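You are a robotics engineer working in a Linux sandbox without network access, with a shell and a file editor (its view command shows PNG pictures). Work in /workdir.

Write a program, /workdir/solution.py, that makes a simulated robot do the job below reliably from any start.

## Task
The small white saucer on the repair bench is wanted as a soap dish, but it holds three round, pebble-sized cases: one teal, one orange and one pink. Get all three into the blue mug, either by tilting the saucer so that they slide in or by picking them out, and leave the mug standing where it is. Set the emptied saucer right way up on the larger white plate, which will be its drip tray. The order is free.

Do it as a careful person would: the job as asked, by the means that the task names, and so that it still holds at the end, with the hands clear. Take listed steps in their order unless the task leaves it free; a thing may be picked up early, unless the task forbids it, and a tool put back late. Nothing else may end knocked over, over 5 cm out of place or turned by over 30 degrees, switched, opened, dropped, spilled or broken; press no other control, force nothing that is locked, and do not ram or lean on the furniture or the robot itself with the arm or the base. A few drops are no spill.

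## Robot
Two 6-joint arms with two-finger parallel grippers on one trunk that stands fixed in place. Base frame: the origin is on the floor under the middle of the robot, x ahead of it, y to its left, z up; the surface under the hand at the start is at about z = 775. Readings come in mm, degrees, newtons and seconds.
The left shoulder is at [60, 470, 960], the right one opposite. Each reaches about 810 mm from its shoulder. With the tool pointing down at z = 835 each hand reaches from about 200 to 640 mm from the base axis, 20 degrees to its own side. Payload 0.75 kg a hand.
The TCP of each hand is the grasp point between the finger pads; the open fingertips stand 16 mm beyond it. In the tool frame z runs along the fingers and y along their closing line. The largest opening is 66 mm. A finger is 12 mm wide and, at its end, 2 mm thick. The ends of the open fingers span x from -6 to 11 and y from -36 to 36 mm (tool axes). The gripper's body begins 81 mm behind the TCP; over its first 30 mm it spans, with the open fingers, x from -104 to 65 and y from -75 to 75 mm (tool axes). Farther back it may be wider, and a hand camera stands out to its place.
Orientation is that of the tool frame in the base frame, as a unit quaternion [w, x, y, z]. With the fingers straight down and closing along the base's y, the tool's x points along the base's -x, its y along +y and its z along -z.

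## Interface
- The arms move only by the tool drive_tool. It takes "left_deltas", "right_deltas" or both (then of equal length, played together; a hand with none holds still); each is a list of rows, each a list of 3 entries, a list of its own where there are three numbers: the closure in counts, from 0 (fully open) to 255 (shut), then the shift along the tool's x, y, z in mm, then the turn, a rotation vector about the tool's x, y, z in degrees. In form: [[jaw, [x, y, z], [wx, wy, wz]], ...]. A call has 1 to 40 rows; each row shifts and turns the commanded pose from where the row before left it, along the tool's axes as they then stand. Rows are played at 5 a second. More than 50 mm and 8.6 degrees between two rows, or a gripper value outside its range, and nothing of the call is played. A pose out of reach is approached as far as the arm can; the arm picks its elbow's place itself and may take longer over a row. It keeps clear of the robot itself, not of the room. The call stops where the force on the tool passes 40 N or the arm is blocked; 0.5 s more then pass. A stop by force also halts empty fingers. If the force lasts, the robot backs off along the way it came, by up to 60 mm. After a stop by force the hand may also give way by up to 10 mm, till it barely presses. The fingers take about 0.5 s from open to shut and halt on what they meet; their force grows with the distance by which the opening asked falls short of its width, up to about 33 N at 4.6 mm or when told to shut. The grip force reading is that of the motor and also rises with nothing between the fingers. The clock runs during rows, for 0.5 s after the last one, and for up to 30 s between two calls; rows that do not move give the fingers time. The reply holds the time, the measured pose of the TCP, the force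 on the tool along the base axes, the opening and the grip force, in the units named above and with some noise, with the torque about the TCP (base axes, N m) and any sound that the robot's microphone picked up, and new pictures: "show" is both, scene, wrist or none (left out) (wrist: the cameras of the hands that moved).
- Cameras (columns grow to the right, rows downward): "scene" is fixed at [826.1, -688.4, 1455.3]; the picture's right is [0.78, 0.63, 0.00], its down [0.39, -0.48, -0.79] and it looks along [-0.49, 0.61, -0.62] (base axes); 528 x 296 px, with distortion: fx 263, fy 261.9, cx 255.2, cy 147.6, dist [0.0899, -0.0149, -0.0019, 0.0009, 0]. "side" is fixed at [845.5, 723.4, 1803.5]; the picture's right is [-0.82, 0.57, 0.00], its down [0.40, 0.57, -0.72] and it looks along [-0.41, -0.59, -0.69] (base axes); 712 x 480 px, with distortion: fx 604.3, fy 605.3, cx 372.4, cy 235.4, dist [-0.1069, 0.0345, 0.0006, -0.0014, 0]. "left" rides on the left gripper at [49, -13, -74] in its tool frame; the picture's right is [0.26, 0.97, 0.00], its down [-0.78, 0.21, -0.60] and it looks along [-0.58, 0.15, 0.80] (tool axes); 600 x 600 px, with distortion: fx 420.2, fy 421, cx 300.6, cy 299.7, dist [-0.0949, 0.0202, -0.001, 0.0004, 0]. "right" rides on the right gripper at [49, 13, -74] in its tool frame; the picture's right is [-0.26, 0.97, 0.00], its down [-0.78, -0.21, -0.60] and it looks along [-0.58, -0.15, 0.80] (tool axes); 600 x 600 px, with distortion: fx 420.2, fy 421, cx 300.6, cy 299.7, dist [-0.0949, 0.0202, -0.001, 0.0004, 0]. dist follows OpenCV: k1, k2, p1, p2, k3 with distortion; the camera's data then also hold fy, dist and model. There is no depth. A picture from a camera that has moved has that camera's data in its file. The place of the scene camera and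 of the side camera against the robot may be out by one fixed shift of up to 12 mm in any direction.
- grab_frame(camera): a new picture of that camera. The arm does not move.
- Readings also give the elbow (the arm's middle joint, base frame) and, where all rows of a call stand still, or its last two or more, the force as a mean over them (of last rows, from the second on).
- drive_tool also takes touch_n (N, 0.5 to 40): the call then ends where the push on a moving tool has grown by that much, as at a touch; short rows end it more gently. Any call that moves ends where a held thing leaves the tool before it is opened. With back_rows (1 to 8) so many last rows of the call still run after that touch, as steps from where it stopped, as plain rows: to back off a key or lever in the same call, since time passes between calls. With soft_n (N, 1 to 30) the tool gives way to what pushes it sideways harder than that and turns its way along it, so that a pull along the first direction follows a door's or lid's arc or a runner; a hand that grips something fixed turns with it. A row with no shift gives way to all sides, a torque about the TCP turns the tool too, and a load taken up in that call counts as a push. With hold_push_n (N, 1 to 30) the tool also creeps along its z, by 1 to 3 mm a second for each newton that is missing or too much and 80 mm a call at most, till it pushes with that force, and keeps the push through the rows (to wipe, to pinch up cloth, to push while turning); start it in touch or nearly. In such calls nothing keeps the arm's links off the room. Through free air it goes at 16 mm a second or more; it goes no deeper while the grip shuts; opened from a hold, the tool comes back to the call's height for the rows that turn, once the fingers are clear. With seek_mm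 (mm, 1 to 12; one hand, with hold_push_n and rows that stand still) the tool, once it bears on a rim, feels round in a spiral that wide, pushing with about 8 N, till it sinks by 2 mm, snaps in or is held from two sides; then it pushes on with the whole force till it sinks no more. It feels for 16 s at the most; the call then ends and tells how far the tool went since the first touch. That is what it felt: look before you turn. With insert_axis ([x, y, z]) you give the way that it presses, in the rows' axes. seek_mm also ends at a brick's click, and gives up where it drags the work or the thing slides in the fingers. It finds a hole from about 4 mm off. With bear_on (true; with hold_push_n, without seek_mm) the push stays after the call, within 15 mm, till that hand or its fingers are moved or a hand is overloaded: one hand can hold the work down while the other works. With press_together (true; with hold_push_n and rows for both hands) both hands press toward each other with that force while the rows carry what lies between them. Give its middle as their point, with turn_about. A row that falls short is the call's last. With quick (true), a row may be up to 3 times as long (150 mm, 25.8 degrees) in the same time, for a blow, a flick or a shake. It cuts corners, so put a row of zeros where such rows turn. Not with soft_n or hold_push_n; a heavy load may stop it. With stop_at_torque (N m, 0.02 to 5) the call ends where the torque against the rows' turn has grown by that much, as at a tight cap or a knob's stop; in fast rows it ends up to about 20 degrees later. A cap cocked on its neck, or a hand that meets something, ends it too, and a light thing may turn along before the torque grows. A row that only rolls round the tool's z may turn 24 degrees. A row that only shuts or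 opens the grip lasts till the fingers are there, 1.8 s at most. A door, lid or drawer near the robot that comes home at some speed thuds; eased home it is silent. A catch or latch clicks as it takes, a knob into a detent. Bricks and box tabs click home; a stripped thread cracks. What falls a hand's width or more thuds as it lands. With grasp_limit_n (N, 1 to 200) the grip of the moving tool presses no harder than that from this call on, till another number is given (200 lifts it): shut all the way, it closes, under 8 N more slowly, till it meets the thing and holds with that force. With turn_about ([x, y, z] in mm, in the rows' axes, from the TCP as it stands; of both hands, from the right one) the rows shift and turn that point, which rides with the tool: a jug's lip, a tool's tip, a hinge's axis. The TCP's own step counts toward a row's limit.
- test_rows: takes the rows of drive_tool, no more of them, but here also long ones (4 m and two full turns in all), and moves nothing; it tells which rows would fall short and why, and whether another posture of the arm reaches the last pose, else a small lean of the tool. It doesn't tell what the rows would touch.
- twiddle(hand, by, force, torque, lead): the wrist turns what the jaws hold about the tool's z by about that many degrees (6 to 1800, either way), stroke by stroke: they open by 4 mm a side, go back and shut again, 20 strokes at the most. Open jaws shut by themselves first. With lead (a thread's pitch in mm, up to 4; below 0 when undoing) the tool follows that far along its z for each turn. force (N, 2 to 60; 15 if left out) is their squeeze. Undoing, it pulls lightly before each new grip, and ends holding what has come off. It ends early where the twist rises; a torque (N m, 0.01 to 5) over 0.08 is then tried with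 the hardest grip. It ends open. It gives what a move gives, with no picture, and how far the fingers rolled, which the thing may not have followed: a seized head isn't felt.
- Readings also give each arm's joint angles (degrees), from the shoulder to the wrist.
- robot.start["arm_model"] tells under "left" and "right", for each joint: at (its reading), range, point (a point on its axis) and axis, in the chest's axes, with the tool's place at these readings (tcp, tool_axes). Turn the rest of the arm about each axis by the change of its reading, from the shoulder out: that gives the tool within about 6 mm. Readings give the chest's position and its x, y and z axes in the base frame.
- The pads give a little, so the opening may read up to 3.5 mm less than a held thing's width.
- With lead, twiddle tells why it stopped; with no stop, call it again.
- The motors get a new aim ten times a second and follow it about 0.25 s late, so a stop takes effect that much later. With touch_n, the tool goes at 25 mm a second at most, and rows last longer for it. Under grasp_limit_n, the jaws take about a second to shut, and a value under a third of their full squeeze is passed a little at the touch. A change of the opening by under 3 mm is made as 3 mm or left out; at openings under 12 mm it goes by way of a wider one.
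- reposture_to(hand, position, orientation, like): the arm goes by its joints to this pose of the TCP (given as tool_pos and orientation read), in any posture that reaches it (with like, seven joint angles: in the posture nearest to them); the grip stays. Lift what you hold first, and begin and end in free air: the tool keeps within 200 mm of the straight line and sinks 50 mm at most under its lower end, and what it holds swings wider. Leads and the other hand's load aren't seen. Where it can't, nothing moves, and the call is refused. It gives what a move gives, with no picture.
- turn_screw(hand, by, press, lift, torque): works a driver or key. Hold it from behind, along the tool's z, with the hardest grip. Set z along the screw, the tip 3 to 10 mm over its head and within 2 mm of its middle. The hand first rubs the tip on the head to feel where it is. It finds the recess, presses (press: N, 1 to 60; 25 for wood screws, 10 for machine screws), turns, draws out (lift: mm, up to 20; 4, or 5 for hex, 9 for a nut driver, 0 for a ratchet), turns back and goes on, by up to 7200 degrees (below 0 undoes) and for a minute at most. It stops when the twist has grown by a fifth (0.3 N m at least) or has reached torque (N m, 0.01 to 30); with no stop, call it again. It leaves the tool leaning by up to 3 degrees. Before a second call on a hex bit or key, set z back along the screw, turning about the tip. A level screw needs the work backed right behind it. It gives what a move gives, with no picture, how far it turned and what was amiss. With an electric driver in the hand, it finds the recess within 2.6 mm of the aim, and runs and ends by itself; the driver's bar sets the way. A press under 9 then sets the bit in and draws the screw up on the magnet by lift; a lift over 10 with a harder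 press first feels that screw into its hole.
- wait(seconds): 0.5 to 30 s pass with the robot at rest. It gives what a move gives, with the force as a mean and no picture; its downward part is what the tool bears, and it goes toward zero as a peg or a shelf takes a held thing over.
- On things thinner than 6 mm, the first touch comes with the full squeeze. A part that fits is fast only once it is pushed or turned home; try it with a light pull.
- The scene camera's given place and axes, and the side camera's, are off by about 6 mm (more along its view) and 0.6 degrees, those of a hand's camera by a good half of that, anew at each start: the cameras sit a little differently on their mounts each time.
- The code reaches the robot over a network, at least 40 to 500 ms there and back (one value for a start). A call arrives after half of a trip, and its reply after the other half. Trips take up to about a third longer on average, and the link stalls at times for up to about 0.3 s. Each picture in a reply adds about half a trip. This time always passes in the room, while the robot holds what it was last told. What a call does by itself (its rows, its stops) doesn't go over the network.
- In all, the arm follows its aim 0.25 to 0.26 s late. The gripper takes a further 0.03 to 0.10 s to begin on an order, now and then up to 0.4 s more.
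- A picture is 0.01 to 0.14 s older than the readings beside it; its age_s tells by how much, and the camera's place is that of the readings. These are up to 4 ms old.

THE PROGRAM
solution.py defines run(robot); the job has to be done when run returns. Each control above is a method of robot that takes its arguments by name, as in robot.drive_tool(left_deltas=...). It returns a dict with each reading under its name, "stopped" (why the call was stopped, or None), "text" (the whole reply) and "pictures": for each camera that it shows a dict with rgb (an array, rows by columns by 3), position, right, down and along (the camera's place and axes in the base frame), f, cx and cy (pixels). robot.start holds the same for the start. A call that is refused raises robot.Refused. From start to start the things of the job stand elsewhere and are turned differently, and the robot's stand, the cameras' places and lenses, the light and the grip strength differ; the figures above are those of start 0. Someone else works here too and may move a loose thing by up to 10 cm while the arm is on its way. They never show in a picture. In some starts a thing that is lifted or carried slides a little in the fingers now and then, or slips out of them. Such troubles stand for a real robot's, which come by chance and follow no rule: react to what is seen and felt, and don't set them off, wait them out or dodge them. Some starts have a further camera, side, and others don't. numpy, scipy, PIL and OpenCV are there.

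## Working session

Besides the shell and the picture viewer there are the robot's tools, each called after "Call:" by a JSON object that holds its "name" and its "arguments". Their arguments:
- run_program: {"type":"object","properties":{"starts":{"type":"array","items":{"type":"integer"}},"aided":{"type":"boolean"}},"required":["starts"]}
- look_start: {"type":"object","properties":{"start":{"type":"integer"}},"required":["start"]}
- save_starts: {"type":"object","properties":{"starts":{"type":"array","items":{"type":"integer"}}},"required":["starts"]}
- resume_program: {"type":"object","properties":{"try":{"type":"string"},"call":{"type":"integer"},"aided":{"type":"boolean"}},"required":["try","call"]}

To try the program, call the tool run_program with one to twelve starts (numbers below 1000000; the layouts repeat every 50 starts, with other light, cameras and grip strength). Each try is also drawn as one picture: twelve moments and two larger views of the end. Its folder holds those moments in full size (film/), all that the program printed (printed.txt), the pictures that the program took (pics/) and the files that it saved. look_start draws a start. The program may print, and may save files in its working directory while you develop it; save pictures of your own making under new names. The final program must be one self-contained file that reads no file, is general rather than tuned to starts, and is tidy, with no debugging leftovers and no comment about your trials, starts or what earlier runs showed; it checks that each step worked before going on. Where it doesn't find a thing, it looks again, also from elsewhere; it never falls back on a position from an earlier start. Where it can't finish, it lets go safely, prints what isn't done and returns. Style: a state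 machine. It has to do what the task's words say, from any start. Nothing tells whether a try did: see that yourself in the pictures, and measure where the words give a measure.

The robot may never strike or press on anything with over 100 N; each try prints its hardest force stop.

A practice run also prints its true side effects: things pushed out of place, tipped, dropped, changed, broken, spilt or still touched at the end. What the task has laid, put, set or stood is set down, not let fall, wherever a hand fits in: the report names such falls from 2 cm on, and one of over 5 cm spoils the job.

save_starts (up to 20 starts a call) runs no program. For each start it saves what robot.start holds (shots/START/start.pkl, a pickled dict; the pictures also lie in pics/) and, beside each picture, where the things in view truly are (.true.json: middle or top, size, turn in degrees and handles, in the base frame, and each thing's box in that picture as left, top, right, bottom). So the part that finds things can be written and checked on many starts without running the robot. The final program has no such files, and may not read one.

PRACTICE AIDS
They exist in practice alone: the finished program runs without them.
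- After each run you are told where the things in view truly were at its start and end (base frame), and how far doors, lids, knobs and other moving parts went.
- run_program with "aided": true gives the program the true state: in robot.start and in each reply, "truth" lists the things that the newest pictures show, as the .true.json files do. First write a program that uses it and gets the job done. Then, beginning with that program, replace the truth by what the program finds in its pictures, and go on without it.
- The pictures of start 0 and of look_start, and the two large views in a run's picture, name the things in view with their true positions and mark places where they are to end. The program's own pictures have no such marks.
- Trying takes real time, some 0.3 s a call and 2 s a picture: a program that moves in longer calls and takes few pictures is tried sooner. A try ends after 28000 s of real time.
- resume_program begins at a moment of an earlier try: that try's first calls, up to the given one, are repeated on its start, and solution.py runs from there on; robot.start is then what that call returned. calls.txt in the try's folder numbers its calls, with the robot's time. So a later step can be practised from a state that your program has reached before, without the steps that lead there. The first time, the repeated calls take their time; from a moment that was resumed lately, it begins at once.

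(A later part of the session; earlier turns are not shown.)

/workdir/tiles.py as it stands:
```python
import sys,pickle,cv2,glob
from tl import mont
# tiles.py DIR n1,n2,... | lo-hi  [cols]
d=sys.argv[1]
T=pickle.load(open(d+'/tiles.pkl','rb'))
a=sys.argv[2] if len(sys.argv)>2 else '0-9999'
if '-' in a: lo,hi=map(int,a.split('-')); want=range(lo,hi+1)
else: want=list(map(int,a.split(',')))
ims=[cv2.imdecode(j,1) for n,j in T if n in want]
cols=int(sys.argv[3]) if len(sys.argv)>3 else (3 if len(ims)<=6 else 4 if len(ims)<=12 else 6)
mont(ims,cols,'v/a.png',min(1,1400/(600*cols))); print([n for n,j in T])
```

Call:
{"name": "run_program", "arguments": {"starts": [200,201,202,203,204,207,208,210,211,216,220,224], "aided": true}}

```text
start 200: the program ran to its end; ended at 296 s after 138 calls; force stops 0; side effects: none; picture: runs/018_start200/film.png
truly, at the start (base frame, mm): earplug case middle [480.0, -91.0, 836.0], turned -90.0 degrees; mug middle [406.0, 208.0, 822.0], turned -94.0 degrees; earplug case middle [500.0, -58.0, 836.0], turned -90.0 degrees; earplug case middle [460.0, -58.0, 836.0], turned -90.0 degrees; saucer middle [480.0, -70.0, 830.0], turned -90.0 degrees; side plate middle [457.0, -307.0, 785.0], turned -71.0 degrees; duct tape middle [480.0, -70.0, 799.0], turned -90.0 degrees; nine volt battery middle [662.0, -140.0, 787.0], turned -90.0 degrees; valve middle [680.0, -280.0, 820.0], turned -90.0 degrees; nine volt battery middle [662.0, -70.0, 787.0], turned -90.0 degrees
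truly, at the end (base frame, mm): earplug case middle [397.0, 234.0, 800.0], turned -133.0 degrees; mug middle [406.0, 208.0, 822.0], turned -94.0 degrees; earplug case middle [453.0, 190.0, 785.0], turned -68.0 degrees; earplug case middle [421.0, 220.0, 792.0], turned -138.0 degrees; saucer middle [466.0, -306.0, 791.0], turned -118.0 degrees; side plate middle [457.0, -307.0, 785.0], turned -71.0 degrees; cartridge fuse middle [596.0, 452.0, 780.0], turned -90.0 degrees; fume extractor switch middle [690.0, -511.0, 908.0], turned to -0.0 degrees (shut 0.0, open 36.0); cartridge fuse middle [596.0, 502.0, 780.0], turned -90.0 degrees
truly, parts that move: fume extractor switch turns from 0 (shut) to 36 (open) degrees: -0 at the start, -0 to -0 on the way, -0 at the end; fuse tester button slides from 0 (shut) to 3 (open) mm: -0 at the start, -0 to -0 on the way, -0 at the end
[50] INJECTED ('dep', 'orange', 0.6) [400.1, 114.0, 945.0] 0.0
[51] TEXT []
[51] Setback: the left arm was stopped (injected slip)
[87] Setback: the orange case is not where it was
[96] Setback: the orange case is not where it was
[137] Not done: the orange case was not seen in the mug.
[137] TRAIL sur ins pic dep ins pic dep put ins pic dep REC sur ins pic dep ins pic REC sur ins pic REC sur ins tak set che ins wit REP | MB 219

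start 201: the program ran to its end; ended at 403 s after 182 calls; force stops 0; side effects: saucer was dropped, not set down; saucer was let fall 7 cm into its place; picture: runs/018_start201/film.png
truly, at the start (base frame, mm): earplug case middle [530.0, -41.0, 836.0], turned -90.0 degrees; mug middle [458.0, 224.0, 822.0], turned 26.0 degrees; earplug case middle [550.0, -8.0, 836.0], turned -90.0 degrees; earplug case middle [510.0, -8.0, 836.0], turned -90.0 degrees; saucer middle [530.0, -20.0, 830.0], turned -90.0 degrees; side plate middle [447.0, -278.0, 785.0], turned 156.0 degrees; duct tape middle [530.0, -20.0, 799.0], turned -90.0 degrees
truly, at the end (base frame, mm): earplug case middle [452.0, 206.0, 818.0], turned -57.0 degrees; mug middle [458.0, 224.0, 822.0], turned 26.0 degrees; saucer middle [535.0, -133.0, 794.0], turned -86.0 degrees; side plate middle [448.0, -276.0, 785.0], turned 155.0 degrees
truly, parts that move: fume extractor switch turns from 0 (shut) to 36 (open) degrees: -0 at the start, -0 to -0 on the way, -0 at the end
[74] INJECTED ('set', 'saucer', 0.3) [503.3, -192.7, 899.9] 0.0
[75] TEXT []
[75] Setback: the right arm was stopped (injected slip)
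[80] Setback: the saucer is not on the plate
[102] Setback: the saucer is not in the fingers
[109] Setback: the saucer is not on the plate
[113] Setback: the saucer is not where it was
[116] Setback: the saucer is not where it was
[135] Setback: the saucer is not where it was
[140] Setback: the saucer is not where it was
[150] Setback: the saucer is not where it was
[169] Setback: the saucer is not where it was
[180] Setback: the saucer is not where it was
[181] Not done: the saucer was not seen on the plate.
[181] TRAIL sur ins pic dep ins pic dep ins pic dep ins tak set REC che REC sur ins tak REC che REC sur ins REC sur ins REC sur ins tak REC sur ins REC sur ins REC sur ins tak REC sur ins giv wit REP | MB 221

start 202: the program ran to its end; ended at 210 s after 111 calls; force stops 0; side effects: none; picture: runs/018_start202/film.png
truly, at the start (base frame, mm): earplug case middle [480.0, -41.0, 836.0], turned -90.0 degrees; mug middle [414.0, 133.0, 822.0], turned -26.0 degrees; earplug case middle [500.0, -8.0, 836.0], turned -90.0 degrees; earplug case middle [460.0, -8.0, 836.0], turned -90.0 degrees; saucer middle [480.0, -20.0, 830.0], turned -90.0 degrees; side plate middle [420.0, -235.0, 785.0], turned 31.0 degrees; duct tape middle [480.0, -20.0, 799.0], turned -90.0 degrees; valve middle [680.0, -230.0, 820.0], turned -90.0 degrees; nine volt battery middle [662.0, -90.0, 787.0], turned -90.0 degrees
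truly, at the end (base frame, mm): earplug case middle [388.0, 150.0, 812.0], turned -86.0 degrees; mug middle [414.0, 133.0, 822.0], turned -26.0 degrees; earplug case middle [409.0, 127.0, 799.0], turned 22.0 degrees; saucer middle [415.0, -234.0, 791.0], turned -103.0 degrees; side plate middle [420.0, -235.0, 785.0], turned 31.0 degrees; fume extractor switch middle [690.0, -461.0, 908.0], turned to -0.0 degrees (shut 0.0, open 36.0); cartridge fuse middle [596.0, 502.0, 780.0], turned -90.0 degrees; cartridge fuse middle [596.0, 552.0, 780.0], turned -90.0 degrees
truly, parts that move: fume extractor switch turns from 0 (shut) to 36 (open) degrees: -0 at the start, -0 to -0 on the way, -0 at the end
[50] INJECTED ('pic', 'teal', 0.9) [474.2, -36.8, 872.8] 0.0
[51] TEXT []
[51] Setback: the left arm was stopped (injected slip)
[110] TRAIL sur ins pic dep ins pic dep ins pic REC sur ins pic dep ins tak set che wit REP | MB 190

start 203: the program ran to its end; ended at 203 s after 87 calls; force stops 0; side effects: saucer was dropped, not set down; saucer was let fall 5 cm into its place; picture: runs/018_start203/film.png
truly, at the start (base frame, mm): earplug case middle [480.0, 9.0, 836.0], turned -90.0 degrees; mug middle [450.0, 275.0, 822.0], turned 166.0 degrees; earplug case middle [500.0, 42.0, 836.0], turned -90.0 degrees; earplug case middle [460.0, 42.0, 836.0], turned -90.0 degrees; saucer middle [480.0, 30.0, 830.0], turned -90.0 degrees; side plate middle [483.0, -170.0, 785.0], turned -170.0 degrees; duct tape middle [480.0, 30.0, 799.0], turned -90.0 degrees; nine volt battery middle [662.0, 100.0, 787.0], turned -90.0 degrees
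truly, at the end (base frame, mm): earplug case middle [483.0, 270.0, 812.0], turned -13.0 degrees; mug middle [450.0, 275.0, 822.0], turned 166.0 degrees; earplug case middle [451.0, 268.0, 800.0], turned -91.0 degrees; saucer middle [476.0, -184.0, 791.0], turned -113.0 degrees; side plate middle [483.0, -170.0, 785.0], turned -169.0 degrees; fume extractor switch middle [690.0, -411.0, 908.0], turned to -0.0 degrees (shut 0.0, open 36.0); cartridge fuse middle [596.0, 552.0, 780.0], turned -90.0 degrees
truly, parts that move: fume extractor switch turns from 0 (shut) to 36 (open) degrees: -0 at the start, -0 to -0 on the way, -0 at the end
[77] INJECTED ('set', 'saucer', 0.9) [472.4, -254.7, 893.0] 0.0
[78] TEXT []
[78] Setback: the right arm was stopped (injected slip)
[86] TRAIL sur ins pic dep ins pic dep ins pic dep ins tak set REC che wit REP | MB 193

start 204: the program ran to its end; ended at 183 s after 91 calls; force stops 0; side effects: none; picture: runs/018_start204/film.png
truly, at the start (base frame, mm): earplug case middle [480.0, 9.0, 836.0], turned -90.0 degrees; mug middle [346.0, 203.0, 822.0], turned -174.0 degrees; earplug case middle [500.0, 42.0, 836.0], turned -90.0 degrees; earplug case middle [460.0, 42.0, 836.0], turned -90.0 degrees; saucer middle [480.0, 30.0, 830.0], turned -90.0 degrees; side plate middle [440.0, -169.0, 785.0], turned -72.0 degrees; duct tape middle [480.0, 30.0, 799.0], turned -90.0 degrees; valve middle [680.0, -180.0, 820.0], turned -90.0 degrees; nine volt battery middle [662.0, 100.0, 787.0], turned -90.0 degrees; valve middle [680.0, -250.0, 820.0], turned -90.0 degrees; nine volt battery middle [662.0, -40.0, 787.0], turned -90.0 degrees; nine volt battery middle [662.0, 30.0, 787.0], turned -90.0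 degrees
truly, at the end (base frame, mm): earplug case middle [355.0, 213.0, 812.0], turned -33.0 degrees; mug middle [346.0, 203.0, 822.0], turned -174.0 degrees; earplug case middle [365.0, 201.0, 832.0], turned -144.0 degrees; saucer middle [443.0, -168.0, 791.0], turned -114.0 degrees; side plate middle [440.0, -169.0, 785.0], turned -72.0 degrees; fume extractor switch middle [690.0, -411.0, 908.0], turned to -0.0 degrees (shut 0.0, open 36.0); cartridge fuse middle [596.0, 552.0, 780.0], turned -90.0 degrees
truly, parts that move: fume extractor switch turns from 0 (shut) to 36 (open) degrees: -0 at the start, -0 to -0 on the way, -0 at the end
[71] INJECTED ('tak', 'saucer', 0.8) [507.6, -52.9, 893.0] 1.1
[72] TEXT []
[72] Setback: the right arm was stopped (injected slip)
[90] TRAIL sur ins pic dep ins pic dep ins pic dep ins tak REC set che wit REP | MB 196

start 207: the program ran to its end; ended at 760 s after 323 calls; force stops 0; side effects: saucer was dropped, not set down; saucer was let fall 5 cm into its place; picture: runs/018_start207/film.png
truly, at the start (base frame, mm): earplug case middle [530.0, -41.0, 836.0], turned -90.0 degrees; mug middle [451.0, 258.0, 822.0], turned 42.0 degrees; earplug case middle [550.0, -8.0, 836.0], turned -90.0 degrees; earplug case middle [510.0, -8.0, 836.0], turned -90.0 degrees; saucer middle [530.0, -20.0, 830.0], turned -90.0 degrees; side plate middle [450.0, -281.0, 785.0], turned 107.0 degrees; duct tape middle [530.0, -20.0, 799.0], turned -90.0 degrees
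truly, at the end (base frame, mm): earplug case middle [437.0, 230.0, 799.0], turned 2.0 degrees; mug middle [451.0, 258.0, 822.0], turned 42.0 degrees; earplug case middle [443.0, 259.0, 817.0], turned -110.0 degrees; saucer middle [480.0, -226.0, 798.0], turned -107.0 degrees; side plate middle [449.0, -281.0, 785.0], turned 108.0 degrees
truly, parts that move: fuse tester button slides from 0 (shut) to 3 (open) mm: -0 at the start, -0 to -0 on the way, -0 at the end; fume extractor switch turns from 0 (shut) to 36 (open) degrees: -0 at the start, -0 to -0 on the way, -0 at the end
[94] INJECTED ('set', 'saucer', 0.6) [451.8, -277.4, 892.1] 0.0
[95] TEXT []
[95] Setback: the right arm was stopped (injected slip)
[117] Setback: the saucer is not in the fingers
[139] Setback: the saucer is not in the fingers
[161] Setback: the saucer is not in the fingers
[182] Setback: the saucer is not in the fingers
[204] Setback: the saucer is not in the fingers
[226] Setback: the saucer is not in the fingers
[247] Setback: the saucer is not in the fingers
[268] Setback: the saucer is not in the fingers
[289] Setback: the saucer is not in the fingers
[311] Setback: the saucer is not in the fingers
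[322] Not done: the saucer was not seen on the plate.
[322] TRAIL sur ins pic dep ins pic dep put ins pic dep ins pic dep ins tak set REC che tak REC che tak REC che tak REC che tak REC che tak REC che tak REC che tak REC che tak REC che tak REC che tak giv wit REP | MB 223

start 208: the program ran to its end; ended at 233 s after 116 calls; force stops 0; side effects: none; picture: runs/018_start208/film.png
truly, at the start (base frame, mm): earplug case middle [480.0, -91.0, 836.0], turned -90.0 degrees; mug middle [460.0, 178.0, 822.0], turned 66.0 degrees; earplug case middle [500.0, -58.0, 836.0], turned -90.0 degrees; earplug case middle [460.0, -58.0, 836.0], turned -90.0 degrees; saucer middle [480.0, -70.0, 830.0], turned -90.0 degrees; side plate middle [501.0, -330.0, 785.0], turned -104.0 degrees; duct tape middle [480.0, -70.0, 799.0], turned -90.0 degrees
truly, at the end (base frame, mm): earplug case middle [465.0, 157.0, 812.0], turned -29.0 degrees; mug middle [460.0, 178.0, 822.0], turned 66.0 degrees; earplug case middle [436.0, 164.0, 800.0], turned -99.0 degrees; saucer middle [499.0, -332.0, 791.0], turned -121.0 degrees; side plate middle [501.0, -330.0, 785.0], turned -105.0 degrees; fume extractor switch middle [690.0, -511.0, 908.0], turned to -0.0 degrees (shut 0.0, open 36.0)
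truly, parts that move: fume extractor switch turns from 0 (shut) to 36 (open) degrees: -0 at the start, -0 to -0 on the way, -0 at the end; extractor fan rotor turns from 0 (shut) to 360 (open) degrees: 0 at the start, 0 to 0 on the way, 0 at the end
[96] INJECTED ('tak', 'saucer', 0.4) [465.6, -136.7, 853.8] 1.9
[97] TEXT []
[97] Setback: the right arm was stopped (injected slip)
[115] TRAIL sur ins pic dep ins pic dep put ins pic dep ins pic dep ins tak REC set che wit REP | MB 215

start 210: the program ran to its end; ended at 238 s after 107 calls; force stops 0; side effects: none; picture: runs/018_start210/film.png
truly, at the start (base frame, mm): earplug case middle [480.0, -91.0, 836.0], turned -90.0 degrees; mug middle [467.0, 120.0, 822.0], turned 131.0 degrees; earplug case middle [500.0, -58.0, 836.0], turned -90.0 degrees; earplug case middle [460.0, -58.0, 836.0], turned -90.0 degrees; saucer middle [480.0, -70.0, 830.0], turned -90.0 degrees; side plate middle [401.0, -301.0, 785.0], turned 176.0 degrees; duct tape middle [480.0, -70.0, 799.0], turned -90.0 degrees
truly, at the end (base frame, mm): earplug case middle [475.0, 121.0, 820.0], turned -21.0 degrees; mug middle [467.0, 120.0, 822.0], turned 131.0 degrees; earplug case middle [489.0, 96.0, 799.0], turned -129.0 degrees; earplug case middle [467.0, 113.0, 792.0], turned 83.0 degrees; saucer middle [403.0, -301.0, 791.0], turned -102.0 degrees; side plate middle [401.0, -301.0, 785.0], turned 176.0 degrees; cartridge fuse middle [596.0, 452.0, 780.0], turned -90.0 degrees; cartridge fuse middle [596.0, 502.0, 780.0], turned -90.0 degrees; fume extractor switch middle [690.0, -511.0, 908.0], turned to -0.0 degrees (shut 0.0, open 36.0)
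truly, parts that move: fume extractor switch turns from 0 (shut) to 36 (open) degrees: -0 at the start, -0 to -0 on the way, -0 at the end
[50] INJECTED ('dep', 'orange', 0.85) [455.6, 118.6, 960.2] 0.0
[51] TEXT []
[51] Setback: the left arm was stopped (injected slip)
[106] TRAIL sur ins pic dep ins pic dep put ins pic dep REC sur ins pic dep ins tak set che wit REP | MB 215

start 211: the program ran to its end; ended at 251 s after 104 calls; force stops 0; side effects: none; picture: runs/018_start211/film.png
truly, at the start (base frame, mm): earplug case middle [480.0, -41.0, 836.0], turned -90.0 degrees; mug middle [381.0, 159.0, 822.0], turned -34.0 degrees; earplug case middle [500.0, -8.0, 836.0], turned -90.0 degrees; earplug case middle [460.0, -8.0, 836.0], turned -90.0 degrees; saucer middle [480.0, -20.0, 830.0], turned -90.0 degrees; side plate middle [415.0, -243.0, 785.0], turned -167.0 degrees; duct tape middle [480.0, -20.0, 799.0], turned -90.0 degrees; valve middle [680.0, -230.0, 820.0], turned -90.0 degrees; nine volt battery middle [662.0, -90.0, 787.0], turned -90.0 degrees
truly, at the end (base frame, mm): mug middle [381.0, 159.0, 822.0], turned -34.0 degrees; saucer middle [415.0, -239.0, 791.0], turned -106.0 degrees; side plate middle [415.0, -243.0, 785.0], turned -167.0 degrees; fume extractor switch middle [690.0, -461.0, 908.0], turned to -0.0 degrees (shut 0.0, open 36.0); cartridge fuse middle [596.0, 502.0, 780.0], turned -90.0 degrees; cartridge fuse middle [596.0, 552.0, 780.0], turned -90.0 degrees
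truly, parts that move: fume extractor switch turns from 0 (shut) to 36 (open) degrees: -0 at the start, -0 to -0 on the way, -0 at the end
[11] INJECTED ('dep', 'pink', 0.75) [374.4, 137.2, 952.7] 0.0
[12] TEXT []
[12] Setback: the left arm was stopped (injected slip)
[103] TRAIL sur ins pic dep REC sur ins pic dep put ins pic dep ins pic dep ins tak set che wit REP | MB 221

start 216: the program ran to its end; ended at 258 s after 107 calls; force stops 0; side effects: none; picture: runs/018_start216/film.png
truly, at the start (base frame, mm): earplug case middle [480.0, -41.0, 836.0], turned -90.0 degrees; mug middle [380.0, 211.0, 822.0], turned -169.0 degrees; earplug case middle [500.0, -8.0, 836.0], turned -90.0 degrees; earplug case middle [460.0, -8.0, 836.0], turned -90.0 degrees; saucer middle [480.0, -20.0, 830.0], turned -90.0 degrees; side plate middle [460.0, -271.0, 785.0], turned 77.0 degrees; duct tape middle [480.0, -20.0, 799.0], turned -90.0 degrees
truly, at the end (base frame, mm): earplug case middle [409.0, 211.0, 825.0], turned 165.0 degrees; mug middle [381.0, 217.0, 822.0], turned -167.0 degrees; earplug case middle [390.0, 210.0, 799.0], turned -34.0 degrees; saucer middle [454.0, -273.0, 791.0], turned -108.0 degrees; side plate middle [460.0, -271.0, 785.0], turned 77.0 degrees; fume extractor switch middle [690.0, -461.0, 908.0], turned to -0.0 degrees (shut 0.0, open 36.0); cartridge fuse middle [596.0, 502.0, 780.0], turned -90.0 degrees; cartridge fuse middle [596.0, 552.0, 780.0], turned -90.0 degrees
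truly, parts that move: fume extractor switch turns from 0 (shut) to 36 (open) degrees: -0 at the start, -0 to -0 on the way, -0 at the end; fuse tester button slides from 0 (shut) to 3 (open) mm: -0 at the start, -0 to -0 on the way, -0 at the end
[50] INJECTED ('dep', 'teal', 0.45) [454.5, 58.5, 937.0] 0.0
[51] TEXT []
[51] Setback: the left arm was stopped (injected slip)
[106] TRAIL sur ins pic dep ins pic dep ins pic dep REC sur ins pic dep ins tak set che wit REP | MB 193

start 220: the program ran to its end; ended at 248 s after 105 calls; force stops 0; side effects: none; picture: runs/018_start220/film.png
truly, at the start (base frame, mm): earplug case middle [480.0, 9.0, 836.0], turned -90.0 degrees; mug middle [462.0, 184.0, 822.0], turned 15.0 degrees; earplug case middle [500.0, 42.0, 836.0], turned -90.0 degrees; earplug case middle [460.0, 42.0, 836.0], turned -90.0 degrees; saucer middle [480.0, 30.0, 830.0], turned -90.0 degrees; side plate middle [434.0, -225.0, 785.0], turned -21.0 degrees; duct tape middle [480.0, 30.0, 799.0], turned -90.0 degrees; nine volt battery middle [662.0, 100.0, 787.0], turned -90.0 degrees; valve middle [680.0, -180.0, 820.0], turned -90.0 degrees; nine volt battery middle [662.0, -40.0, 787.0], turned -90.0 degrees; nine volt battery middle [662.0, 30.0, 787.0], turned -90.0 degrees; valve middle [680.0, -250.0, 820.0], turned -90.0 degrees
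truly, at the end (base frame, mm): earplug case middle [452.0, 164.0, 792.0], turned -18.0 degrees; mug middle [462.0, 184.0, 822.0], turned 15.0 degrees; earplug case middle [429.0, 180.0, 799.0], turned -120.0 degrees; earplug case middle [455.0, 194.0, 809.0], turned -34.0 degrees; saucer middle [431.0, -227.0, 791.0], turned -107.0 degrees; side plate middle [434.0, -225.0, 785.0], turned -21.0 degrees; fume extractor switch middle [690.0, -411.0, 908.0], turned to -0.0 degrees (shut 0.0, open 36.0); cartridge fuse middle [596.0, 552.0, 780.0], turned -90.0 degrees
truly, parts that move: fume extractor switch turns from 0 (shut) to 36 (open) degrees: -0 at the start, -0 to -0 on the way, -0 at the end
[10] INJECTED ('pic', 'pink', 0.7) [454.2, 47.2, 862.9] 0.0
[11] TEXT []
[11] Setback: the left arm was stopped (injected slip)
[104] TRAIL sur ins pic REC sur ins pic dep ins pic dep ins pic dep ins tak set che wit REP | MB 192

start 224: the program ran to its end; ended at 293 s after 130 calls; force stops 0; side effects: none; picture: runs/018_start224/film.png
truly, at the start (base frame, mm): earplug case middle [480.0, -91.0, 836.0], turned -90.0 degrees; mug middle [464.0, 203.0, 822.0], turned -125.0 degrees; earplug case middle [500.0, -58.0, 836.0], turned -90.0 degrees; earplug case middle [460.0, -58.0, 836.0], turned -90.0 degrees; saucer middle [480.0, -70.0, 830.0], turned -90.0 degrees; side plate middle [425.0, -318.0, 785.0], turned 65.0 degrees; duct tape middle [480.0, -70.0, 799.0], turned -90.0 degrees; nine volt battery middle [662.0, -140.0, 787.0], turned -90.0 degrees
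truly, at the end (base frame, mm): earplug case middle [476.0, 214.0, 819.0], turned -75.0 degrees; mug middle [464.0, 203.0, 822.0], turned -125.0 degrees; earplug case middle [456.0, 220.0, 799.0], turned -96.0 degrees; earplug case middle [488.0, 221.0, 792.0], turned -48.0 degrees; saucer middle [420.0, -318.0, 791.0], turned -111.0 degrees; side plate middle [425.0, -318.0, 785.0], turned 64.0 degrees; cartridge fuse middle [596.0, 452.0, 780.0], turned -90.0 degrees; fume extractor switch middle [690.0, -511.0, 908.0], turned to -0.0 degrees (shut 0.0, open 36.0)
truly, parts that move: fume extractor switch turns from 0 (shut) to 36 (open) degrees: -0 at the start, -0 to -0 on the way, -0 at the end
[11] INJECTED ('dep', 'pink', 0.3) [465.0, 5.0, 925.0] 0.0
[12] TEXT []
[12] Setback: the left arm was stopped (injected slip)
[57] Setback: the orange case is not where it was
[129] TRAIL sur ins pic dep REC sur ins pic dep ins pic dep put ins pic REC sur ins pic dep ins pic dep ins tak set che wit REP | MB 217
```

```bash
cd /workdir && python3 tiles.py runs/018_start201 74-150 6 && cp v/a.png v/b.png && python3 tiles.py runs/018_start207 93-140 6; sed -n '/INJECTED/,$p' runs/018_start201/detail.txt | cut -c1-150 | head -130
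```

```text
[1, 4, 6, 8, 13, 15, 17, 20, 22, 24, 26, 31, 33, 35, 38, 40, 42, 44, 49, 51, 53, 56, 58, 62, 63, 64, 65, 67, 69, 74, 76, 80, 81, 82, 85, 89, 90, 91, 92, 94, 96, 102, 103, 109, 110, 113, 114, 116, 117, 118, 120, 121, 123, 126, 130, 131, 132, 133, 135, 136, 137, 140, 141, 142, 144, 145, 147, 150, 151, 152, 154, 155, 157, 160, 164, 165, 166, 167, 169, 170, 171, 174, 175, 177, 180]
[1, 2, 5, 7, 9, 14, 16, 19, 22, 24, 27, 29, 42, 44, 46, 51, 53, 55, 58, 60, 62, 64, 69, 71, 73, 76, 78, 82, 83, 84, 85, 87, 89, 94, 96, 102, 105, 106, 107, 108, 110, 112, 117, 118, 124, 127, 128, 129, 130, 132, 134, 139, 140, 146, 149, 150, 151, 152, 154, 156, 161, 162, 168, 171, 172, 173, 174, 176, 178, 182, 183, 189, 192, 193, 194, 195, 197, 199, 204, 205, 211, 214, 215, 216, 217, 219, 221, 226, 227, 233, 236, 237, 238, 239, 241, 243, 247, 248, 254, 257, 258, 259, 260, 262, 264, 268, 269, 275, 278, 279, 280, 281, 283, 285, 289, 290, 296, 299, 300, 301, 302, 304, 306, 311]
INJECTED ('set', 'saucer', 0.3) [503.3, -192.7, 899.9] 0.0
   [75] t=156.9 r n=28 p [ 503.3 -192.7  899.9] q [ 21  22 115 109  33 -39] F [10  2 -8] w 0.0 20.5 STOP 
TEXT []
Setback: the right arm was stopped (injected slip)
STATE recover in mug ['orange', 'pink', 'teal']
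   [76] t=158.0 r n=2 p [ 503.2 -192.7  900.1] q [ 21  22 115 109  33 -39] F [10  2 -7] w 0.0 20.4  PIC
      held False [ 3.6 27.  71.3] [  0.8  53.6 -20.3] at [ 542.5 -128.6  886.8] tilt [-8.  6.]
   [77] t=160.3 r n=5 p [ 503.  -192.7  900.3] q [ 21  22 115 109  33 -39] F [10  2 -7] w 32.0 0.1  
STATE check_saucer in mug ['orange', 'pink', 'teal']
   [78] t=165.0 l n=20 p [ 303.6  403.  1076. ] q [ 15 -20 107   1  93   0] F [12 -5  5] w 65.9 0.1  
   [79] t=168.9 r n=16 p [ 439.7 -281.7  989.6] q [ 26  27  68   1 104   2] F [-17  -8  -5] w 65.9 0.0  
   [80] t=169.9 r n=2 p [ 439.8 -281.6  989.6] q [ 26  27  68   1 104   2] F [-17  -8  -4] w 65.9 0.0  PIC
      plate [ 439.1 -272.2  800. ] tilt [0.6 4.4] m 1.00 s 0.87 0.1s
      -> [ 451.3 -273.7  800.2] skew [-2.9 -2.8] mount [ 44.9  11.9 -73.6]
      saucer NOT FOUND 1.1s
Setback: the saucer is not on the plate
STATE recover in mug ['orange', 'pink', 'teal']
STATE survey in mug ['orange', 'pink', 'teal']
      plate [ 437.2 -271.1  795.1] tilt [1.1 0.6] m 0.91 s 1.00 0.3s
      saucer NOT FOUND 0.6s
      mug [434.6 221.8 870.1] tilt [ 1.7 -0.6] m 1.00 s 1.00 0.3s
      saucer [ 486.4 -202.6  840.3] tilt [-2.8 -4.6] m 0.71 s 1.00 0.6s
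STATE inspect in mug ['orange', 'pink', 'teal']
   [83] t=177.2 r n=10 p [ 300.9 -404.8 1083.8] q [ 15 -21 107   0  93   0] F [11  4  5] w 65.9 0.1  
   [84] t=181.7 l n=19 p [ 292.   -11.3 1045.2] q [64 31 48 -1 91  7] F [-12  26 -13] w 65.9 0.0  
   [85] t=182.8 l n=2 p [ 292.1  -11.5 1045.3] q [64 31 48 -1 91  7] F [-11  23 -12] w 65.9 0.0  PIC
      saucer [ 548.2 -136.3  791.9] tilt [17.5 -3.1] m 0.89 s 0.72 0.3s
      -> [ 548.2 -136.3  791.9] skew [ 0.7 -1.9] mount [ 42.6  -9.9 -67.6]
STATE take_saucer in mug ['orange', 'pink', 'teal']
   [86] t=187.7 l n=19 p [ 304.3  402.9 1076.4] q [ 15 -20 107   1  93   0] F [12 -4  6] w 65.9 0.1  
   [87] t=191.6 r n=15 p [ 351.3 -392.5  876.6] q [-16   1 153  93  50 -60] F [ 2 -1  8] w 32.0 0.0  
   [88] t=196.3 l n=20 p [ 231.8  -26.  1038. ] q [71 28 55 -1 87  8] F [-6 21 -9] w 65.9 0.0  
   [89] t=197.4 r n=2 p [ 350.3 -392.1  875.8] q [-16   1 153  93  50 -60] F [0 0 6] w 32.0 0.0  PIC
      plate [ 464.5 -292.2  807.7] tilt [-0.9 -2. ] m 0.99 s 0.65 0.2s
      -> [ 462.2 -291.2  805.4] skew [-1.7  0.2] mount [ 44.9  11.9 -73.6]
   [90] t=198.8 l n=2 p [ 231.7  -26.3 1038.3] q [71 28 55 -1 87  8] F [-4 16 -6] w 65.9 0.1  PIC
      plate [ 447.8 -263.6  802.3] tilt [ 0.1 -0.1] m 1.00 s 1.00 0.0s
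      -> [ 447.4 -263.9  802.4] skew [ 0.5 -1.9] mount [ 42.6  -9.9 -67.6]
      plate [ 439.  -275.9  805.5] tilt [0.5 0.7] m 0.98 s 1.00 0.0s
      plate [ 453.7 -251.5  805.1] tilt [ 0.1 -0.4] m 0.83 s 1.00 0.5s
   [93] t=203.8 r n=14 p [ 490.9 -242.2  898. ] q [ 19  17 108  42  34  19] F [3 0 7] w 32.0 0.0  
   [94] t=204.9 r n=2 p [ 490.7 -242.2  897.7] q [ 19  17 108  42  33  19] F [2 0 5] w 32.0 0.0  PIC
      saucer [ 544.6 -140.7  805.4] tilt [21.6 -1.5] m 0.72 s 0.53 0.8s
      -> [ 544.6 -140.7  805.4] skew [-1.3  0.2] mount [ 44.9  11.9 -73.6]
   [95] t=207.3 r n=4 p [ 502.  -221.7  858.8] q [ 21  24 105  47  30  15] F [-11  -6   4] w 32.0 0.1  
   [96] t=208.4 r n=2 p [ 502.2 -221.5  858.8] q [ 21  24 105  47  30  14] F [-10  -5   6] w 32.0 0.0  PIC
      saucer [ 545.2 -142.6  805.8] tilt [21.2 -1.7] m 0.66 s 0.48 0.7s
      -> [ 545.2 -142.6  805.8] skew [-1.3  0.2] mount [ 44.9  11.9 -73.6]
   [97] t=212.0 r n=10 p [ 517.3 -202.7  813.1] q [ 23  33 100  53  26   9] F [-13  -8   8] w 32.0 0.2  
   [98] t=213.0 r n=2 p [ 518.  -201.9  811.9] q [ 23  33 100  53  26   9] F [-9 -7  8] w 32.3 0.5  
   [99] t=214.2 r n=2 p [ 518.2 -201.4  810.9] q [ 23  33 100  54  26   8] F [-9 -7  9] w 32.3 0.4  
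      left over [-3.5 -1.  -0.4]
   [100] t=216.0 r n=5 p [ 517.3 -200.1  808.2] q [ 23  34 100  54  26   8] F [-10  -5   4] w 0.0 20.5  
   [101] t=218.1 r n=7 p [ 510.8 -202.6  857. ] q [23 27 99 41 32 23] F [ 0  0 -9] w 0.0 20.8  
   [102] t=219.1 r n=2 p [ 510.8 -202.4  857.8] q [23 27 99 41 32 23] F [ 0  0 -9] w 0.0 20.1  PIC
      held False [ 5.1 50.8 38.5] [ -9.8  15.3 -54.3] at [ 538.8 -145.   853.8] tilt [20.4 -0.1]
Setback: the saucer is not in the fingers
STATE recover in mug ['orange', 'pink', 'teal']
   [103] t=220.6 r n=2 p [ 511.2 -202.   858.5] q [23 27 99 41 32 23] F [  2   2 -10] w 0.0 19.8  PIC
      held False [ 5.1 50.8 38.5] [ -9.8  15.3 -54.3] at [ 539.2 -144.6  854.6] tilt [20.6 -0.1]
   [104] t=222.9 r n=5 p [ 511.6 -201.7  859.6] q [23 27 99 41 32 23] F [ 6  1 -7] w 32.0 0.0  
   [105] t=224.8 r n=6 p [ 503.8 -215.9  890.8] q [ 22  22 102  39  35  24] F [15  7 -7] w 32.0 0.0  
   [106] t=226.4 r n=5 p [ 500.6 -218.   931.4] q [22 17 99 34 41 31] F [  0   0 -10] w 32.0 0.1  
STATE check_saucer in mug ['orange', 'pink', 'teal']
   [107] t=231.1 l n=20 p [ 304.5  402.9 1075.5] q [ 14 -20 107   1  93   0] F [12 -5  4] w 65.9 0.1  
   [108] t=234.4 r n=13 p [ 438.5 -280.8  990.1] q [ 26  26  68   1 104   2] F [-16  -8  -5] w 65.9 0.0  
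   [109] t=235.5 r n=2 p [ 438.6 -280.7  990.2] q [ 26  26  68   1 104   2] F [-16  -8  -4] w 65.9 0.0  PIC
      plate [ 441.3 -269.8  799.9] tilt [0.8 4. ] m 1.00 s 0.87 0.0s
      -> [ 452.7 -271.9  800.3] skew [-2.9 -2.7] mount [ 44.9  11.9 -73.6]
      saucer NOT FOUND 1.0s
Setback: the saucer is not on the plate
STATE recover in mug ['orange', 'pink', 'teal']
STATE survey in mug ['orange', 'pink', 'teal']
      plate [ 438.6 -268.7  795.1] tilt [1.1 0.8] m 0.89 s 1.00 0.3s
      saucer [ 530.6 -151.1  840. ] tilt [6.  1.3] m 0.69 s 1.00 0.5s
      mug [434.6 221.9 870.1] tilt [ 1.8 -0.5] m 1.00 s 1.00 0.3s
STATE inspect in mug ['orange', 'pink', 'teal']
   [111] t=241.7 r n=10 p [ 300.2 -405.  1084.4] q [ 15 -21 107   0  93   0] F [13  4  6] w 65.9 0.0  
   [112] t=246.0 l n=18 p [ 345.1    4.2 1019. ] q [59 33 50 -1 87  6] F [-14  25 -10] w 65.9 0.1  
   [113] t=247.1 l n=2 p [ 345.1    4.  1019.1] q [59 33 50 -1 87  6] F [-13  23 -10] w 65.9 0.0  PIC
      saucer NOT FOUND 0.7s
Setback: the saucer is not where it was
STATE recover in mug ['orange', 'pink', 'teal']
STATE survey in mug ['orange', 'pink', 'teal']
      plate [ 438.7 -268.9  795.1] tilt [0.8 0.9] m 0.96 s 1.00 0.3s
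      saucer [ 530.7 -149.7  840. ] tilt [8.5 2.3] m 0.87 s 1.00 0.4s
      mug [434.7 221.6 870.1] tilt [ 1.7 -0.1] m 1.00 s 1.00 0.3s
STATE inspect in mug ['orange', 'pink', 'teal']
   [115] t=250.8 l n=4 p [ 344.7    3.7 1019.4] q [59 33 50 -1 87  6] F [-1  2  1] w 65.9 0.1  
   [116] t=251.9 l n=2 p [ 344.6    3.7 1019.2] q [59 33 50 -1 87  6] F [ 2 -1  3] w 65.9 0.1  PIC
      saucer NOT FOUND 0.8s
Setback: the saucer is not where it was
STATE recover in mug ['orange', 'pink', 'teal']
STATE survey in mug ['orange', 'pink', 'teal']
      plate [ 438.6 -268.9  795.1] tilt [0.7 0.9] m 0.97 s 1.00 0.3s
      saucer [ 530.7 -149.7  840. ] tilt [8.5 2.3] m 0.87 s 1.00 0.6s
      mug [434.7 221.7 870.1] tilt [ 1.7 -0. ] m 1.00 s 1.00 0.3s
      saucer NOT FOUND 0.5s
   [119] t=259.3 l n=18 p [ 304.4  403.4 1075.2] q [ 15 -20 107   1  93   0] F [12 -5  5] w 65.9 0.1  
      saucer [ 530.7 -149.7  840. ] tilt [8.5 2.3] m 0.87 s 1.00 0.5s
      saucer NOT FOUND 0.5s
   [122] t=263.8 r n=11 p [ 402.  -195.8 1067.5] q [39 15 69 -1 94  5] F [-14 -12  -8] w 65.9 0.1  
   [123] t=264.9 r n=2 p [ 402.  -195.7 1067.7] q [39 15 69 -1 94  5] F [-12 -11  -8] w 65.9 0.1  PIC
      saucer [ 538.2 -132.   806.5] tilt [18.5  2.9] m 0.87 s 1.00 0.6s
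      -> [ 538.2 -132.   806.5] skew [-2.6 -2.4] mount [ 44.9  11.9 -73.6]
STATE inspect in mug ['orange', 'pink', 'teal']
   [124] t=268.5 r n=11 p [ 299.7 -406.4 1084.1] q [ 15 -22 107   0  93   0] F [12  4  5] w 65.9 0.0  
   [125] t=273.0 l n=19 p [372.9  -0.7 959.3] q [57 38 52  0 80  5] F [-16  25  -8] w 65.9 0.0  
   [126] t=274.1 l n=2 p [372.9  -1.  959.4] q [57 38 52  0 80  5] F [-14  22  -6] w 65.9 0.1  PIC
      saucer [ 440.1 -215.3  830.8] tilt [-3.  -1.8] m 0.84 s 0.62 0.8s
      -> [ 437.5 -211.   822.6] skew [0.6 0.4] mount [ 42.6  -9.9 -67.6]
STATE take_saucer in mug ['orange', 'pink', 'teal']
   [127] t=279.5 l n=19 p [ 303.6  404.  1075.5] q [ 15 -20 107   1  93   0] F [11 -4  5] w 65.9 0.1  
   [128] t=283.4 r n=15 p [ 353.7 -389.9  876.8] q [-15   2 153  94  50 -60] F [ 2 -2  7] w 32.0 0.1  
   [129] t=288.1 l n=20 p [ 233.3  -24.1 1035.5] q [71 28 56 -1 87  8] F [ -8  25 -11] w 65.9 0.2  
   [130] t=289.1 r n=2 p [ 352.4 -389.7  875.6] q [-15   2 153  94  50 -60] F [ 0 -1  5] w 32.0 0.0  PIC
      plate [ 465.6 -289.6  807.6] tilt [-0.5 -1.8] m 0.96 s 0.65 0.2s
      -> [ 463.6 -289.   805.1] skew [-1.8  0.1] mount [ 44.9  11.9 -73.6]
   [131] t=290.6 l n=2 p [ 232.9  -24.6 1035.9] q [71 28 56 -1 87  8] F [-5 15 -6] w 65.9 0.1  PIC
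      plate [ 450.  -257.3  784.8] tilt [2.2 0.9] m 1.00 s 1.00 0.2s
      -> [ 453.5 -265.8  796.2] skew [ 0.7 -1.8] mount [ 42.6  -9.9 -67.6]
      plate [ 440.3 -273.4  805.1] tilt [0.5 0.8] m 0.96 s 1.00 0.1s
      plate [ 450.4 -261.4  795. ] tilt [ 0.1 -0.4] m 0.84 s 1.00 0.6s
   [134] t=294.9 r n=10 p [ 416.5 -355.2  904.2] q [ -6  11 124  63  60 -38] F [ 2 -1  6] w 32.0 0.0  
   [135] t=296.0 r n=2 p [ 416.2 -355.1  903.9] q [ -6  11 124  63  60 -38] F [ 2 -2  6] w 32.0 0.0  PIC
      saucer NOT FOUND 0.7s
Setback: the saucer is not where it was
STATE recover in mug ['orange', 'pink', 'teal']
STATE survey in mug ['orange', 'pink', 'teal']
      plate [ 439.  -268.3  795.1] tilt [0.6 1.7] m 0.78 s 1.00 0.3s
```

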